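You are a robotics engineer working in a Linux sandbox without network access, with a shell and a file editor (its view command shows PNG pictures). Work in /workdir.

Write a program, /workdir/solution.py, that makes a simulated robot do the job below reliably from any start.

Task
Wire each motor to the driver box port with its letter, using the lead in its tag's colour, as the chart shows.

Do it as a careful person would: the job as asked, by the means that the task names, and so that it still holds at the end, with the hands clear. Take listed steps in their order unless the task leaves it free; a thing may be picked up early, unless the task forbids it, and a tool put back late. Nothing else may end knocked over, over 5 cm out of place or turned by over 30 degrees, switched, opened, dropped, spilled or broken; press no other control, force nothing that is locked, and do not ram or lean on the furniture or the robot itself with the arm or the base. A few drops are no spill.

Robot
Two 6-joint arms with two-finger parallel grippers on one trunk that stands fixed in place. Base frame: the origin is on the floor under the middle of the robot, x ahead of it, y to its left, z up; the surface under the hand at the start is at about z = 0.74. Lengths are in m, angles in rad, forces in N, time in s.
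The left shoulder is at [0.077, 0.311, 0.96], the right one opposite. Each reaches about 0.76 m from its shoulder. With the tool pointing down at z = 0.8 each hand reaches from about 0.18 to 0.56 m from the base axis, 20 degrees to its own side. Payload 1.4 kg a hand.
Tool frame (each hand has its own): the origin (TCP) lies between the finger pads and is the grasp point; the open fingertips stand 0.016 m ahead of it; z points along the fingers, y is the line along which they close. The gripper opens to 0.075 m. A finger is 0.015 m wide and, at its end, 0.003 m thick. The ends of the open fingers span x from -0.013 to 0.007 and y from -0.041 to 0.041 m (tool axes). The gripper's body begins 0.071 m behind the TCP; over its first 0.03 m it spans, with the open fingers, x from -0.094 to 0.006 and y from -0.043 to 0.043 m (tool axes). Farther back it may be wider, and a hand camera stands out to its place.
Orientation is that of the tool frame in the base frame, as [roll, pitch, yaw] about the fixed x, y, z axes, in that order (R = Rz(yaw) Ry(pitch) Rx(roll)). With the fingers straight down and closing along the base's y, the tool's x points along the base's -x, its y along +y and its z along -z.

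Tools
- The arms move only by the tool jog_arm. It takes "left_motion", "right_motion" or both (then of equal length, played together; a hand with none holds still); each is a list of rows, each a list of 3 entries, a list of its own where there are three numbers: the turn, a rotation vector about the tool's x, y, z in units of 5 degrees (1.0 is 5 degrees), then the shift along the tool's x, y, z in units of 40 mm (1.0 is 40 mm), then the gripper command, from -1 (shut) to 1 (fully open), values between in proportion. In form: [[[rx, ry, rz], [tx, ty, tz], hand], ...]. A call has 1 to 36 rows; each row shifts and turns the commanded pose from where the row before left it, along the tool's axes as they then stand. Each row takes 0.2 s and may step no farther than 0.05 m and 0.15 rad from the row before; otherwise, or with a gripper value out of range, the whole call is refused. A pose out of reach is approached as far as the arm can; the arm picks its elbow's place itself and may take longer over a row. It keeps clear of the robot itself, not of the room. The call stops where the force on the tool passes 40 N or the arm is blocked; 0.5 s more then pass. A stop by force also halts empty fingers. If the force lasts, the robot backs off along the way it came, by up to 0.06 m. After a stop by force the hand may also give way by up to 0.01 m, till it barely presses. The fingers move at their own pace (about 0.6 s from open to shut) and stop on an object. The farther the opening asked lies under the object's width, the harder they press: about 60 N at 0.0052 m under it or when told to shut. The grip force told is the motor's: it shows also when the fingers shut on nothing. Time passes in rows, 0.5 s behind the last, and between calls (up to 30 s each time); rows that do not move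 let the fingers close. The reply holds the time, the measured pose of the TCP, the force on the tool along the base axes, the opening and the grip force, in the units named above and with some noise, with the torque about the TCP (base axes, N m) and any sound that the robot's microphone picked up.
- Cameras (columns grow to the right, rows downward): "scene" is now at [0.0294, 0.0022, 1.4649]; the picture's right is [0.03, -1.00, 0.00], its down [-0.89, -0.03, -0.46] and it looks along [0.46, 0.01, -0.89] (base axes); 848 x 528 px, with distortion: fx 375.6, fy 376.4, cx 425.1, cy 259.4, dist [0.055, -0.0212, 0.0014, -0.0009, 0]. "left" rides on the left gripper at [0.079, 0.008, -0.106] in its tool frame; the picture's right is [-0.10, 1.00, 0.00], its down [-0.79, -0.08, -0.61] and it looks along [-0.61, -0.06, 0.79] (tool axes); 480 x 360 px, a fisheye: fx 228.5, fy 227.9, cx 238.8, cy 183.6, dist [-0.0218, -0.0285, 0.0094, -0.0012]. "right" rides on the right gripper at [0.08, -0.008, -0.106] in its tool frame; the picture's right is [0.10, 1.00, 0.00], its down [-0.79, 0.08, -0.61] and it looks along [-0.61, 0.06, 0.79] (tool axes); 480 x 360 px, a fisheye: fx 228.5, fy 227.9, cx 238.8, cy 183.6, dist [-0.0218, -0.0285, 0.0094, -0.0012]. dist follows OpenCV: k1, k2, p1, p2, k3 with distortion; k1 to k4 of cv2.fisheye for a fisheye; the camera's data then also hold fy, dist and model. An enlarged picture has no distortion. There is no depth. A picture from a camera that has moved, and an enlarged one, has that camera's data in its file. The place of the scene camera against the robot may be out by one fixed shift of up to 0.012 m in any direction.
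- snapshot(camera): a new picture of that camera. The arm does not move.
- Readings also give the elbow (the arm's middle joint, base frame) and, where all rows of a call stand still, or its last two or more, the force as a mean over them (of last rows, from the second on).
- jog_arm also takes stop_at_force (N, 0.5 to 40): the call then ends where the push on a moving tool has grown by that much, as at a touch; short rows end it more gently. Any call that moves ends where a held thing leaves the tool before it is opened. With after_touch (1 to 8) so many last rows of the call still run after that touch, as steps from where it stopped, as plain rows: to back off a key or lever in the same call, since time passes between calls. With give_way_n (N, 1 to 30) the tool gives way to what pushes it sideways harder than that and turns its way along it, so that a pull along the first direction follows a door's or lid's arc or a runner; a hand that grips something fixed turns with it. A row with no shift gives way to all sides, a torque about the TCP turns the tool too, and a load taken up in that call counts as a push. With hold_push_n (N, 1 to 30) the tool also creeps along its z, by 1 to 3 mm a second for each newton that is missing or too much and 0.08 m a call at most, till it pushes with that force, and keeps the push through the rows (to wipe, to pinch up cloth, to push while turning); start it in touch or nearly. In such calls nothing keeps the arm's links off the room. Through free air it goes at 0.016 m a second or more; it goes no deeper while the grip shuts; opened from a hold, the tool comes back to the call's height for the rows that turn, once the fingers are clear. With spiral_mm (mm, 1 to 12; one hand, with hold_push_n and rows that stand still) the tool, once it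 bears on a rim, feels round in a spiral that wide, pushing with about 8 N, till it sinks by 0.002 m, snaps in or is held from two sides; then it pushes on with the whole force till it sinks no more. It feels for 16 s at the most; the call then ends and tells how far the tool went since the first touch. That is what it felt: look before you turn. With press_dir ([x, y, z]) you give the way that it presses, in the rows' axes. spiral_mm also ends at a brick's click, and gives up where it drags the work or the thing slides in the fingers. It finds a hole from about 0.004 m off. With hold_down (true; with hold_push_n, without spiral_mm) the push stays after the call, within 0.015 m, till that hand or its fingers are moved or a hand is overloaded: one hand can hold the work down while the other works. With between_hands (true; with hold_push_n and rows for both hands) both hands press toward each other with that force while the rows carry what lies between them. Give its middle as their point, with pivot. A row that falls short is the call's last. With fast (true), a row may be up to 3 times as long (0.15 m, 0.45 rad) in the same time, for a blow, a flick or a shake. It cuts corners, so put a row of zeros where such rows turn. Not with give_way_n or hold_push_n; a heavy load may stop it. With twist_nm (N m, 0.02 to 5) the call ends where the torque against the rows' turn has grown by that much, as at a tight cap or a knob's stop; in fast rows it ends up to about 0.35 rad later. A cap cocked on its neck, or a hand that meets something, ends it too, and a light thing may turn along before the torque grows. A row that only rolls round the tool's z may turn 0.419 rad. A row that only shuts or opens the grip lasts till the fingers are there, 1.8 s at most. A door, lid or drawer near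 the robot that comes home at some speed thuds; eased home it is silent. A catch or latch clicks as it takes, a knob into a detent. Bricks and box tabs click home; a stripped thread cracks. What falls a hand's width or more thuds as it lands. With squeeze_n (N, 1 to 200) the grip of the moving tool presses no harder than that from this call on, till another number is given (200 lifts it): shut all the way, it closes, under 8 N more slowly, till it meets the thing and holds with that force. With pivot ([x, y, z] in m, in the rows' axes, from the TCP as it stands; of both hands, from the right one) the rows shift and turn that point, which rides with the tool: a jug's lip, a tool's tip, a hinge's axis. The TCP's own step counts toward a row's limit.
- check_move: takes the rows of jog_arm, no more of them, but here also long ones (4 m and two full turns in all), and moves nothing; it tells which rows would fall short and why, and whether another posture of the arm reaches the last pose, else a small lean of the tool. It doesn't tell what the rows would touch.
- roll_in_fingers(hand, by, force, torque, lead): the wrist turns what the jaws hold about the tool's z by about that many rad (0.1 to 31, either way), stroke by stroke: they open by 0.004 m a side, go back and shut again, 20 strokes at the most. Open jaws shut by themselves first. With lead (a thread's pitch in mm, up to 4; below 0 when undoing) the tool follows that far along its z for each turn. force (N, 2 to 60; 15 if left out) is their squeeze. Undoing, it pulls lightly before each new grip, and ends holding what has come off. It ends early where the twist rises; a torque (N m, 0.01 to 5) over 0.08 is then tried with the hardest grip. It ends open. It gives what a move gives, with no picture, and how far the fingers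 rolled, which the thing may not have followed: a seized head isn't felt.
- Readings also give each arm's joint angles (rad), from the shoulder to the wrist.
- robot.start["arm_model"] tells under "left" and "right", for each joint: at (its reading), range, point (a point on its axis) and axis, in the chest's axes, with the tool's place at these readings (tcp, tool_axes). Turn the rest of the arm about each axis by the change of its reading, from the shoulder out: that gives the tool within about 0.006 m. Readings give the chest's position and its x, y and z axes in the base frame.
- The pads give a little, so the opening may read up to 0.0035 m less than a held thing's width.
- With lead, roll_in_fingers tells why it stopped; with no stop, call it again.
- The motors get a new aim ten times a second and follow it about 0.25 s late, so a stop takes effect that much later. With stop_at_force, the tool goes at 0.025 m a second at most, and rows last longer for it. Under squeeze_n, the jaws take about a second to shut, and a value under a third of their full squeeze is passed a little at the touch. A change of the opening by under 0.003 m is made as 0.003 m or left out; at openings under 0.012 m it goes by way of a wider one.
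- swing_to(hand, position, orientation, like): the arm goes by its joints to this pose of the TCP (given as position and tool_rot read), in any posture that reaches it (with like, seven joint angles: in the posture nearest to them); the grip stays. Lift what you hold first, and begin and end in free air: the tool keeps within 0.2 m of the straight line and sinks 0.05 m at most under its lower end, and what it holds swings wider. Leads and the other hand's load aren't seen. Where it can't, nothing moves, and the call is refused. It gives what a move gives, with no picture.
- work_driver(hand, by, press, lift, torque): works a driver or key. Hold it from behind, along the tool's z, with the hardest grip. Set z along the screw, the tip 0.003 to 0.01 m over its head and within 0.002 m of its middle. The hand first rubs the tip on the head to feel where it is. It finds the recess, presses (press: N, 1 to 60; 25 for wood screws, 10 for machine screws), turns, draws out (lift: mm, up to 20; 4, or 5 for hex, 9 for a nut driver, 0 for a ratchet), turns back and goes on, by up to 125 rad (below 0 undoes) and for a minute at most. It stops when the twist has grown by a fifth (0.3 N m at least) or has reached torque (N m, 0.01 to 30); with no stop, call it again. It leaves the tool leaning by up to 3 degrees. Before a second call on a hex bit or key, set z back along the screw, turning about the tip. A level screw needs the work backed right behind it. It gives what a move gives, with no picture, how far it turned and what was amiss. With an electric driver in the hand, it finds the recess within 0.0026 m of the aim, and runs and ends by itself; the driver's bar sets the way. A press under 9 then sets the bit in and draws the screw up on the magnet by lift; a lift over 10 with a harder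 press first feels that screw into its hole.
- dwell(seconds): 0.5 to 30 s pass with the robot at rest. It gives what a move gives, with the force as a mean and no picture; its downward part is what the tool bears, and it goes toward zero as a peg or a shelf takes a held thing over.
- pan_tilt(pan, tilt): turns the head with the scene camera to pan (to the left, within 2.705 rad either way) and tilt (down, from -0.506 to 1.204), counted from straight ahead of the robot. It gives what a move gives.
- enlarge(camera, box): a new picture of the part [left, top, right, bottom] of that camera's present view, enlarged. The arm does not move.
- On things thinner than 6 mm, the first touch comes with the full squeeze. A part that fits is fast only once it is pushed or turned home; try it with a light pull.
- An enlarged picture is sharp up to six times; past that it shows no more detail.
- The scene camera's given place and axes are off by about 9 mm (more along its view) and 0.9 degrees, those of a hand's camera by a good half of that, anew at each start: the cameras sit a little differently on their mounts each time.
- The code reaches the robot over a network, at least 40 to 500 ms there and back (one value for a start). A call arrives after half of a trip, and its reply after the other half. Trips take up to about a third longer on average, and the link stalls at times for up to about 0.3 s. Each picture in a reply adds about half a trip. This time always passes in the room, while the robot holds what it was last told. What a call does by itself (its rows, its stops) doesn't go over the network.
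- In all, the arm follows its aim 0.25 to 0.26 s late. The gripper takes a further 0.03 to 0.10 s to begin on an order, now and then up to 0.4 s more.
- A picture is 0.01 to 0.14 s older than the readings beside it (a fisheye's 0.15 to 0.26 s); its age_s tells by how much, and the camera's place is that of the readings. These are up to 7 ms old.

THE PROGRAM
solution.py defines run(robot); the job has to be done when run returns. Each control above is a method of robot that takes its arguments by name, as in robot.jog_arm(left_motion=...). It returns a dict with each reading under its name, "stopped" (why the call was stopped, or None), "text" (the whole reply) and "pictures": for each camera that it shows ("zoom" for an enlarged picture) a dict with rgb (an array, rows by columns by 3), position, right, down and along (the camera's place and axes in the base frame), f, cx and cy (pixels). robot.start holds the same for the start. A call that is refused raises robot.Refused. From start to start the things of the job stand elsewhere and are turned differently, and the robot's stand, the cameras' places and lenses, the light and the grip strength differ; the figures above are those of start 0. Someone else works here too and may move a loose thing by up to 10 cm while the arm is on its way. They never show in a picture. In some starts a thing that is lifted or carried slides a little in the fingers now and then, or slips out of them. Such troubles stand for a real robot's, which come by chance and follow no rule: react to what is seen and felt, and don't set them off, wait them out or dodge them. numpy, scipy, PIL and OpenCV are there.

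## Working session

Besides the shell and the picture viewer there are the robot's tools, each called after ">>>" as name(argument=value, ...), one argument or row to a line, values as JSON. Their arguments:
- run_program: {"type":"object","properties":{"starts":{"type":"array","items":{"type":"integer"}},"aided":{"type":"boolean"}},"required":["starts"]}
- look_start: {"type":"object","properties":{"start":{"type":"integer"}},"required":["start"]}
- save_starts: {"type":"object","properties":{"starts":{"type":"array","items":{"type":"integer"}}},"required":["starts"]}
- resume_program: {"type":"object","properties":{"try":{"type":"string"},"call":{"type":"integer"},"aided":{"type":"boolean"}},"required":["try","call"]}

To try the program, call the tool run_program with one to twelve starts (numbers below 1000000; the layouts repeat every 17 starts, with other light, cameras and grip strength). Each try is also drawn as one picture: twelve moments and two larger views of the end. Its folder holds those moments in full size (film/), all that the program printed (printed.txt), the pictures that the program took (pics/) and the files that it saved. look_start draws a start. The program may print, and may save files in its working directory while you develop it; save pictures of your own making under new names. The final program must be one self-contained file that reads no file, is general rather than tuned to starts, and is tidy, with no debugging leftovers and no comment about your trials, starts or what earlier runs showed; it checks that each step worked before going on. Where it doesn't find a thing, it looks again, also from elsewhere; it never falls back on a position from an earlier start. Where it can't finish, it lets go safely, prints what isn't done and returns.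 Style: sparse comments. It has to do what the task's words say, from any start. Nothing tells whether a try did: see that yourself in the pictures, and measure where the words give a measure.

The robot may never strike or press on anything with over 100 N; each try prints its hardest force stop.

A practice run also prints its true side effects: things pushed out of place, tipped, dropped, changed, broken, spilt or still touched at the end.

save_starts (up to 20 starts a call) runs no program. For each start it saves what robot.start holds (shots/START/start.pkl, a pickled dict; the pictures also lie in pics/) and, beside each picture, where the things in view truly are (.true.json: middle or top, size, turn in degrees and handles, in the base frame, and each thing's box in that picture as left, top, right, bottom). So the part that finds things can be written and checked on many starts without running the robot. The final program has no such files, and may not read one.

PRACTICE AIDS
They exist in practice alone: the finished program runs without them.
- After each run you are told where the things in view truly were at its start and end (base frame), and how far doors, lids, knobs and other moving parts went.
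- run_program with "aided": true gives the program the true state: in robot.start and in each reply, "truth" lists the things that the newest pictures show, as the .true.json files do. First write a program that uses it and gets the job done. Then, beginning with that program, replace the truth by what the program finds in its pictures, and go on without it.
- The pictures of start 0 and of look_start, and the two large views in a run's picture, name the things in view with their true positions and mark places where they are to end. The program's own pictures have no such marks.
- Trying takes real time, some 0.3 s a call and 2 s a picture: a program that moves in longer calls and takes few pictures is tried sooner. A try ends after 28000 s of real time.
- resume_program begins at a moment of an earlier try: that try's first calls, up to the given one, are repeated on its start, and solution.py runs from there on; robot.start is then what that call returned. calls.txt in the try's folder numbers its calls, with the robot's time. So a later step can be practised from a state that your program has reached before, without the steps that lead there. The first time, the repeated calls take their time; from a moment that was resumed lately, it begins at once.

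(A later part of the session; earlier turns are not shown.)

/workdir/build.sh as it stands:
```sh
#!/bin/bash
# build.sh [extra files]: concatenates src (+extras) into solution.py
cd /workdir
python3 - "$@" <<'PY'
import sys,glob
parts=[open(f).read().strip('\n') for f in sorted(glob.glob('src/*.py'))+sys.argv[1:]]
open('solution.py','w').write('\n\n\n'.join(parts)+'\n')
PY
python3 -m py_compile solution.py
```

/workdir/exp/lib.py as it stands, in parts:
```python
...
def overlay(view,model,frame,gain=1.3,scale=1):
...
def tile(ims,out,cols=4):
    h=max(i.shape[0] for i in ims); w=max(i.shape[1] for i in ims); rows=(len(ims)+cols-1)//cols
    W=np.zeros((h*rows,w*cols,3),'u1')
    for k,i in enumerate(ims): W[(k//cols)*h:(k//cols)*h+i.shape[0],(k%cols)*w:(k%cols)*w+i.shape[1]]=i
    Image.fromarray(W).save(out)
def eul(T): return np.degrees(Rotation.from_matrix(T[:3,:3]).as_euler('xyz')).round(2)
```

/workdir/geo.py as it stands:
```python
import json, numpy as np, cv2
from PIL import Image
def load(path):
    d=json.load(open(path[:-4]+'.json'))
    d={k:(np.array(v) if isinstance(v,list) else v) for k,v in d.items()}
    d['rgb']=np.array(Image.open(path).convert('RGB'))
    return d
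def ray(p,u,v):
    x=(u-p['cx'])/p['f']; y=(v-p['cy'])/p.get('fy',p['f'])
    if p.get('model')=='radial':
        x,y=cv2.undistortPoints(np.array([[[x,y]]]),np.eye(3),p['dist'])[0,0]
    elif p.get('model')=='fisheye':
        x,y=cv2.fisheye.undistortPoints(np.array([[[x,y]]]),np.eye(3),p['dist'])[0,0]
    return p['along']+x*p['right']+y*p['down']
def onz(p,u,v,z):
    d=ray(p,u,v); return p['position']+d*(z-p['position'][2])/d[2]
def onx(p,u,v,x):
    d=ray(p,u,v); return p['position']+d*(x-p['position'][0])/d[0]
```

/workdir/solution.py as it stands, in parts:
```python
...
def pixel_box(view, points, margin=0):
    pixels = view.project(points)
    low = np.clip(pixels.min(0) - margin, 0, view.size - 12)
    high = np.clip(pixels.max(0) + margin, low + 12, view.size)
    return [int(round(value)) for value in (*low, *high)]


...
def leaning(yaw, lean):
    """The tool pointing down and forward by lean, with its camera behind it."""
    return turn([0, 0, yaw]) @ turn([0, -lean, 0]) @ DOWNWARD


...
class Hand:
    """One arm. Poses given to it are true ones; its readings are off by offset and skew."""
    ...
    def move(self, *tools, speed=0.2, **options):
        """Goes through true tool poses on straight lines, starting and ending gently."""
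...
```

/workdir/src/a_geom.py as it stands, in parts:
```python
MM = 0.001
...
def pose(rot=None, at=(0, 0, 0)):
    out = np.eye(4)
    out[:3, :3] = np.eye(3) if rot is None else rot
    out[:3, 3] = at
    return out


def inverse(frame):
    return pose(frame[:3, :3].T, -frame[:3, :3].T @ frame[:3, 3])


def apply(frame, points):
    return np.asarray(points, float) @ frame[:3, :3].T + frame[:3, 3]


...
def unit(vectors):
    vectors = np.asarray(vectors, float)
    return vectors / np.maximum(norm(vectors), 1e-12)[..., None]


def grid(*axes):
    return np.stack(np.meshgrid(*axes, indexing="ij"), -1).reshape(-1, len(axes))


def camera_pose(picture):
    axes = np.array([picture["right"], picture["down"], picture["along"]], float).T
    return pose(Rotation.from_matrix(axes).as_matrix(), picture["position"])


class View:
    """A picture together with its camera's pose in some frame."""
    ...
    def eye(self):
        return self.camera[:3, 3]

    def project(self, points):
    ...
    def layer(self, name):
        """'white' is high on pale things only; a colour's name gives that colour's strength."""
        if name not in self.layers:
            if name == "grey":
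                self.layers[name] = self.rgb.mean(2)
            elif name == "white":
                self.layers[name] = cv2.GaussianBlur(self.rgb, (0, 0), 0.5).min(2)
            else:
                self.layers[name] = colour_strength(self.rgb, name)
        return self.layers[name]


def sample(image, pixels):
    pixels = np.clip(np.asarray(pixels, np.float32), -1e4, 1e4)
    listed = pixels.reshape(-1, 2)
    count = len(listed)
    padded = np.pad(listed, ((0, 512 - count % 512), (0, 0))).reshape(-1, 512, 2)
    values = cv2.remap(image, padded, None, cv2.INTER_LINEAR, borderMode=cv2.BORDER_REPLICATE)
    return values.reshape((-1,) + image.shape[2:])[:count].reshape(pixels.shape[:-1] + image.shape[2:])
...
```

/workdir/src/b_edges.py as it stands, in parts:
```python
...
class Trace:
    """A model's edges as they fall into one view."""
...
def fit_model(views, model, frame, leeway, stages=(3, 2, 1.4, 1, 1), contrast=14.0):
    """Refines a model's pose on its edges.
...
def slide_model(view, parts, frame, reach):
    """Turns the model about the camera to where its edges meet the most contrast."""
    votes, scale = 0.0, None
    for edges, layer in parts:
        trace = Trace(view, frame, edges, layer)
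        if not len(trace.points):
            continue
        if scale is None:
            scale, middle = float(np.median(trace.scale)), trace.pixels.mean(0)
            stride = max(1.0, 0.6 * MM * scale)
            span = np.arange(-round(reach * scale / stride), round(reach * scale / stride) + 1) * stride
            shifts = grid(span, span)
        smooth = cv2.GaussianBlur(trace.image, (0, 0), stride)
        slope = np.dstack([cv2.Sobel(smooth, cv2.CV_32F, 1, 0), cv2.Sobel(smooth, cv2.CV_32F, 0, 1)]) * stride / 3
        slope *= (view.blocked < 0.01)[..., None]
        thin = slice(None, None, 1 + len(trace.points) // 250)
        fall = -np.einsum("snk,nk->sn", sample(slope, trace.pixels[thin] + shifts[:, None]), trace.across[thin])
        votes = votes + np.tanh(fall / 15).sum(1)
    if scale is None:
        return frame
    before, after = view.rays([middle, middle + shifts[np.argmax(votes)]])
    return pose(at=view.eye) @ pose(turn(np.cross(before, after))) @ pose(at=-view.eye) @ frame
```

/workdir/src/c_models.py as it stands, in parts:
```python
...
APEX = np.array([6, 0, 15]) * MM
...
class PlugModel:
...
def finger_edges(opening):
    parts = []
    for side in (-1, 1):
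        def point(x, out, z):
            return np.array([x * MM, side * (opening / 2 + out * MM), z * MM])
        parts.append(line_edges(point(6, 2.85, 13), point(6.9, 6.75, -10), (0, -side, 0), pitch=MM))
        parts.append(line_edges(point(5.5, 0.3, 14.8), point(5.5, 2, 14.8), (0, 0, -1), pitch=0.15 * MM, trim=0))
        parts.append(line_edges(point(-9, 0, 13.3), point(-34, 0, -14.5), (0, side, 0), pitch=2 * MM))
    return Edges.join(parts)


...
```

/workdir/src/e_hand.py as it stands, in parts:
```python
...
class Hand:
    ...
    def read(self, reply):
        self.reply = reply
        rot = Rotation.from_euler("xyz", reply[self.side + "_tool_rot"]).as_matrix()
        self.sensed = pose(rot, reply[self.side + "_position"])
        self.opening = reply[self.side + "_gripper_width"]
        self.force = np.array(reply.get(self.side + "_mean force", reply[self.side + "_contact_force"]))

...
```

View /workdir/tmp/a.png

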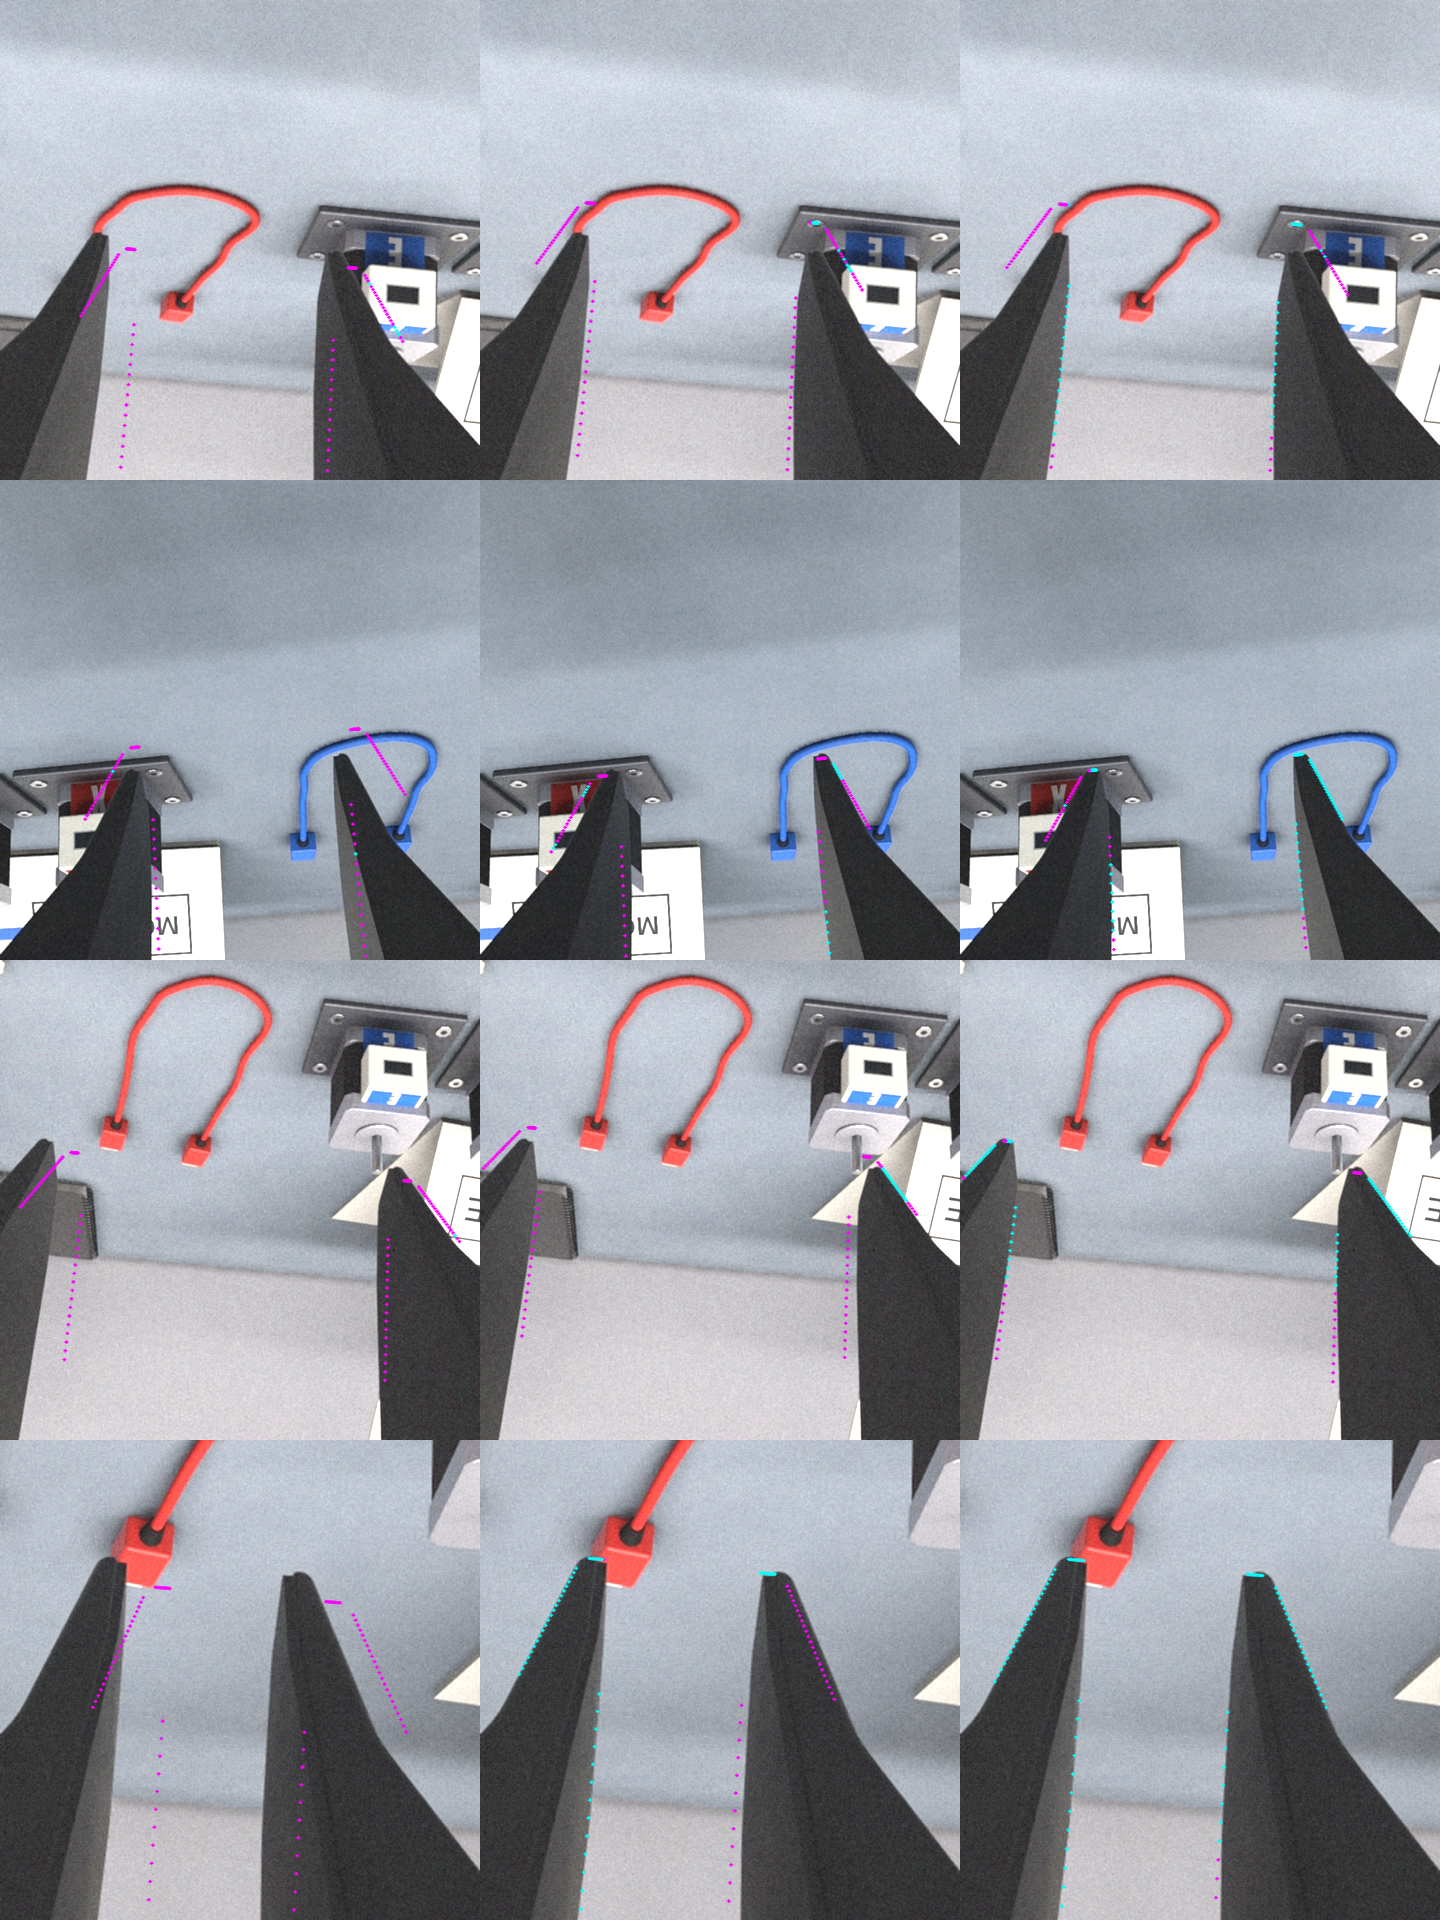

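```bash
cd /workdir && python3 - <<'E'
import re
s=open('src/b_edges.py').read()
s+='''

def best_shift(view, parts, frame, shifts, blur):
    """Of the shifts (in the view's frame), the one at which the model's edges meet the most contrast."""
    votes = np.zeros(len(shifts))
    for edges, layer in parts:
        trace = Trace(view, frame, edges, layer)
        if len(trace.points):
            thin = slice(None, None, 1 + len(trace.points) // 120)
            pixels = view.project(apply(frame, trace.points[thin]) + shifts[:, None])
            slope = view.slope(layer, blur * float(np.median(trace.scale)))
            votes += np.tanh(-np.einsum("snk,nk->sn", sample(slope, pixels), trace.across[thin]) / 15).sum(1) * thin.step
    return pose(at=shifts[np.argmax(votes)]) @ frame
'''
s=s.replace('''        smooth = cv2.GaussianBlur(trace.image, (0, 0), stride)
        slope = np.dstack([cv2.Sobel(smooth, cv2.CV_32F, 1, 0), cv2.Sobel(smooth, cv2.CV_32F, 0, 1)]) * stride / 3
        slope *= (view.blocked < 0.01)[..., None]
''','''        slope = view.slope(layer, stride)
''')
open('src/b_edges.py','w').write(s)
s=open('src/a_geom.py').read()
s=s.replace('''        return self.layers[name]

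''','''        return self.layers[name]

    def slope(self, name, blur):
        blur = max(blur, 1.0)
        smooth = cv2.GaussianBlur(self.layer(name), (0, 0), blur)
        slope = np.dstack([cv2.Sobel(smooth, cv2.CV_32F, 1, 0), cv2.Sobel(smooth, cv2.CV_32F, 0, 1)]) * blur / 3
        return slope * (self.blocked < 0.01)[..., None]

''',1)
open('src/a_geom.py','w').write(s)
E
cat > exp/t2.py <<'E'
exec(open('/workdir/exp/lib.py').read())
d=pickle.load(open('shots/7/start.pkl','rb'))
ims=[]
for side,f,w in (('right','runs/006_start7/pics/005_zoom.png',0.04),('left','runs/006_start7/pics/061_zoom.png',0.04),('right','runs/005_start7/pics/057_zoom.png',0.075),('right','runs/005_start7/pics/060_zoom.png',0.04),('right','runs/005_start7/pics/063_zoom.png',0.016),('right','runs/005_start7/pics/067_zoom.png',0.0)):
    tool=pose(Rotation.from_euler('xyz',d[side+'_tool_rot']).as_matrix(),d[side+'_position'])
    cam=inverse(tool)@camera_pose(d['pictures'][side])
    view=View(geo.load(f),cam)
    parts=[(finger_edges(w),'grey')]
    t=time.time()
    toward=unit(APEX-view.eye); side_=unit(np.cross(toward,(1,0,0)))
    shifts=grid(np.arange(-18,19,2),np.arange(-12,13),np.arange(-12,13))*MM@np.array([toward,side_,np.cross(toward,side_)])
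    frame = best_shift(view, parts, np.eye(4), shifts, 0.7*MM)
    fit = fit_model([view], lambda eye: parts, frame, [0.01] * 3 + [0.005] * 3, stages=(2, 1.4, 1, 1))
    ims.append(overlay(view,lambda e:parts,fit.frame,2))
    print(frame[:3,3]*1000,(apply(fit.frame,APEX)-APEX)*1000,eul(fit.frame),fit.share,time.time()-t)
tile(ims,'tmp/a.png',3)
E
python3 exp/t2.py
```

```text
[ 6.9844 -4.504  -7.1367] [ 5.0786 -4.8087 -3.7129] [ 0.07  0.59 -0.2 ] 0.7628865979381443 0.24099302291870117
[-10.5279  -2.447    7.495 ] [-9.4373 -2.5329  6.1104] [-0.31  0.3   0.26] 0.648936170212766 0.09922122955322266
[ 5.9271 -4.3867 -5.4431] [ 4.3655 -4.8399 -2.525 ] [-0.08  0.35 -0.34] 0.6105263157894737 0.11011028289794922
[ 5.9271 -4.3867 -5.4431] [ 4.8113 -4.8874 -3.2264] [ 0.14  0.46 -0.19] 0.7352941176470589 0.09932136535644531
[ 4.8697 -5.2669 -3.6804] [ 5.4158 -4.9164 -4.0419] [ 0.01  0.27 -0.34] 0.9662921348314607 0.09449505805969238
[-2.5318 -4.4457  8.1747] [-33.7735  -3.032   61.3614] [0.07 0.31 0.03] 0.6470588235294118 0.09253120422363281
```

View /workdir/tmp/a.png

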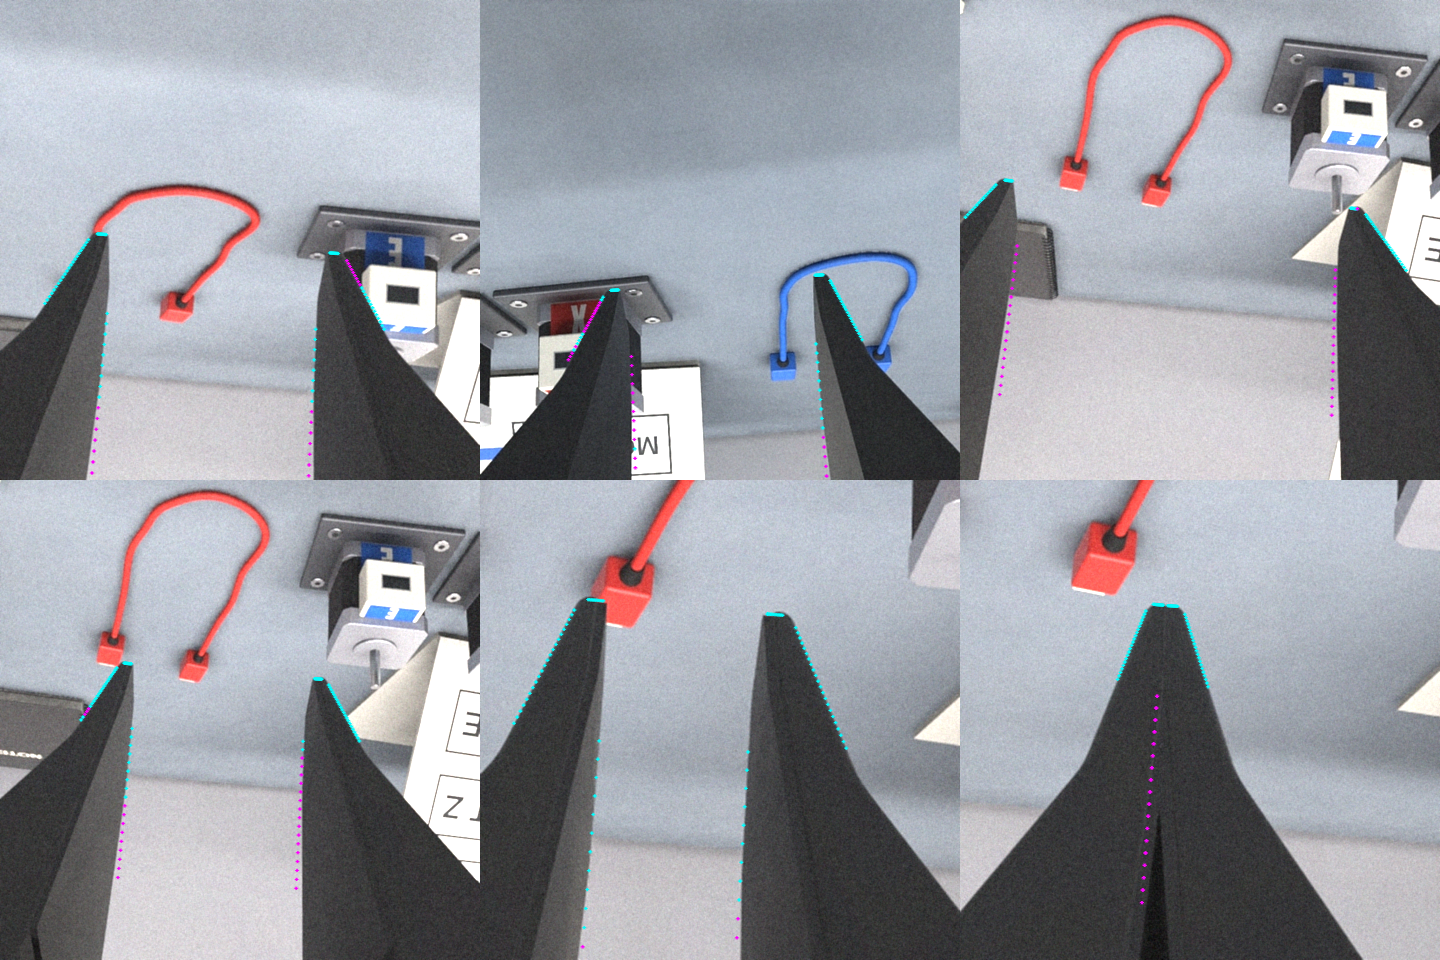

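```bash
cd /workdir && python3 - <<'E'
s=open('src/c_models.py').read()
s=s.replace("point(-9, 0, 13.3), point(-34, 0, -14.5), (0, side, 0), pitch=2 * MM)","point(-9, 0, 13.3), point(-15, 0, 6.6), (0, side, 0), pitch=MM)")
open('src/c_models.py','w').write(s)
E
python3 exp/t2.py
```

```text
[ 6.9844 -4.504  -7.1367] [ 4.9215 -4.8332 -3.3879] [ 0.08  0.56 -0.26] 0.8875 0.1614971160888672
[-11.5718  -2.5478   9.198 ] [-10.227   -2.4586   7.2906] [-0.39  0.09  0.13] 0.825 0.08194422721862793
[ 4.8697 -4.2693 -3.7495] [ 4.3477 -4.8355 -2.4591] [-0.09  0.36 -0.35] 0.8082191780821918 0.08620357513427734
[ 4.8697 -5.2669 -3.6804] [ 4.7035 -4.8918 -3.0034] [ 0.16  0.47 -0.25] 0.9 0.08224654197692871
[ 4.8697 -5.2669 -3.6804] [ 5.2664 -4.9134 -3.775 ] [ 0.03  0.22 -0.31] 1.0 0.0856482982635498
[-2.5318 -4.4457  8.1747] [-33.7732  -3.0316  61.3609] [0.07 0.31 0.02] 0.825 0.0868680477142334
```

```bash
cd /workdir && cat > exp/s1.py <<'E'
import pickle
def run(robot):
    H={s:Hand(robot,s) for s in ('left','right')}
    for h in H.values(): h.move(pose(leaning(0,0.3),(0.2,h.sign*0.55,1.0)),speed=0.3)
    robot.pan_tilt(pan=0,tilt=1.03)
    r=robot.snapshot(camera='scene'); v=View(r['pictures']['scene'])
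    pickle.dump(r.get('truth'),open('truth.pkl','wb'))
    for y0,y1 in ((0.6,0.15),(0.25,-0.25),(-0.15,-0.6)):
        robot.enlarge(camera='scene',box=pixel_box(v,grid((0.25,0.75),(y0,y1),[0.74])))
    T={}
    for t in r['truth']:
        print(t)
E
./build.sh exp/s1.py; cat shots/7/pics/000_scene.true.json | head -50; grep -c . solution.py
```

```text
{"time_s": 0.0, "things": [{"name": "red lead", "centre": [0.573, -0.321, 0.743], "corners": [[0.644, -0.368, 0.746], [0.658, -0.31, 0.746], [0.521, -0.283, 0.742], [0.512, -0.326, 0.742]], "top_z": 0.746, "box": [558, 233, 591, 291]}, {"name": "red plug", "centre": [0.676, -0.314, 0.746], "size": [0.016, 0.013, 0.042], "yaw": -103.0, "tilt": 90, "foot_top_z": [0.74, 0.753], "box": [558, 220, 567, 234]}, {"name": "red plug", "centre": [0.663, -0.373, 0.746], "size": [0.016, 0.013, 0.042], "yaw": -103.0, "tilt": 90, "foot_top_z": [0.74, 0.753], "box": [585, 225, 594, 239]}, {"name": "yellow lead", "centre": [0.412, 0.503, 0.743], "corners": [[0.463, 0.435, 0.746], [0.496, 0.485, 0.746], [0.373, 0.553, 0.742], [0.349, 0.515, 0.742]], "top_z": 0.746, "box": [133, 284, 214, 353]}, {"name": "yellow plug", "centre": [0.512, 0.474, 0.746], "size": [0.016, 0.013, 0.042], "yaw": -123.0, "tilt": 90, "foot_top_z": [0.74, 0.753], "box": [193, 269, 214, 285]}, {"name": "yellow plug", "centre": [0.479, 0.424, 0.746], "size": [0.016, 0.013, 0.042], "yaw": -123.0, "tilt": 90, "foot_top_z": [0.74, 0.753], "box": [212, 282, 233, 300]}, {"name": "green lead", "centre": [0.424, -0.5, 0.743], "corners": [[0.387, -0.55, 0.742], [0.508, -0.484, 0.746], [0.477, -0.432, 0.746], [0.365, -0.51, 0.742]], "top_z": 0.746, "box": [640, 291, 720, 360]}, {"name": "green plug", "centre": [0.524, -0.474, 0.746], "size": [0.016, 0.013, 0.042], "yaw": -59.0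, "tilt": 90, "foot_top_z": [0.74, 0.753], "box": [643, 274, 663, 292]}, {"name": "green plug", "centre": [0.493, -0.423, 0.746], "size": [0.016, 0.013, 0.042], "yaw": -59.0, "tilt": 90, "foot_top_z": [0.74, 0.753], "box": [623, 286, 642, 305]}, {"name": "blue lead", "centre": [0.58, 0.343, 0.743], "corners": [[0.658, 0.309, 0.746], [0.662, 0.369, 0.746], [0.516, 0.364, 0.742], [0.518, 0.326, 0.742]], "top_z": 0.746, "box": [254, 225, 298, 281]}, {"name": "blue plug", "centre": [0.677, 0.308, 0.746], "size": [0.016, 0.013, 0.042], "yaw": -93.0, "tilt": 90, "foot_top_z": [0.74, 0.753], "box": [294, 213, 305, 228]}, {"name": "blue plug", "centre": [0.681, 0.368, 0.746], "size": [0.016, 0.013, 0.042], "yaw": -93.0, "tilt": 90, "foot_top_z": [0.74, 0.753], "box": [268, 212, 280, 226]}]}566
```

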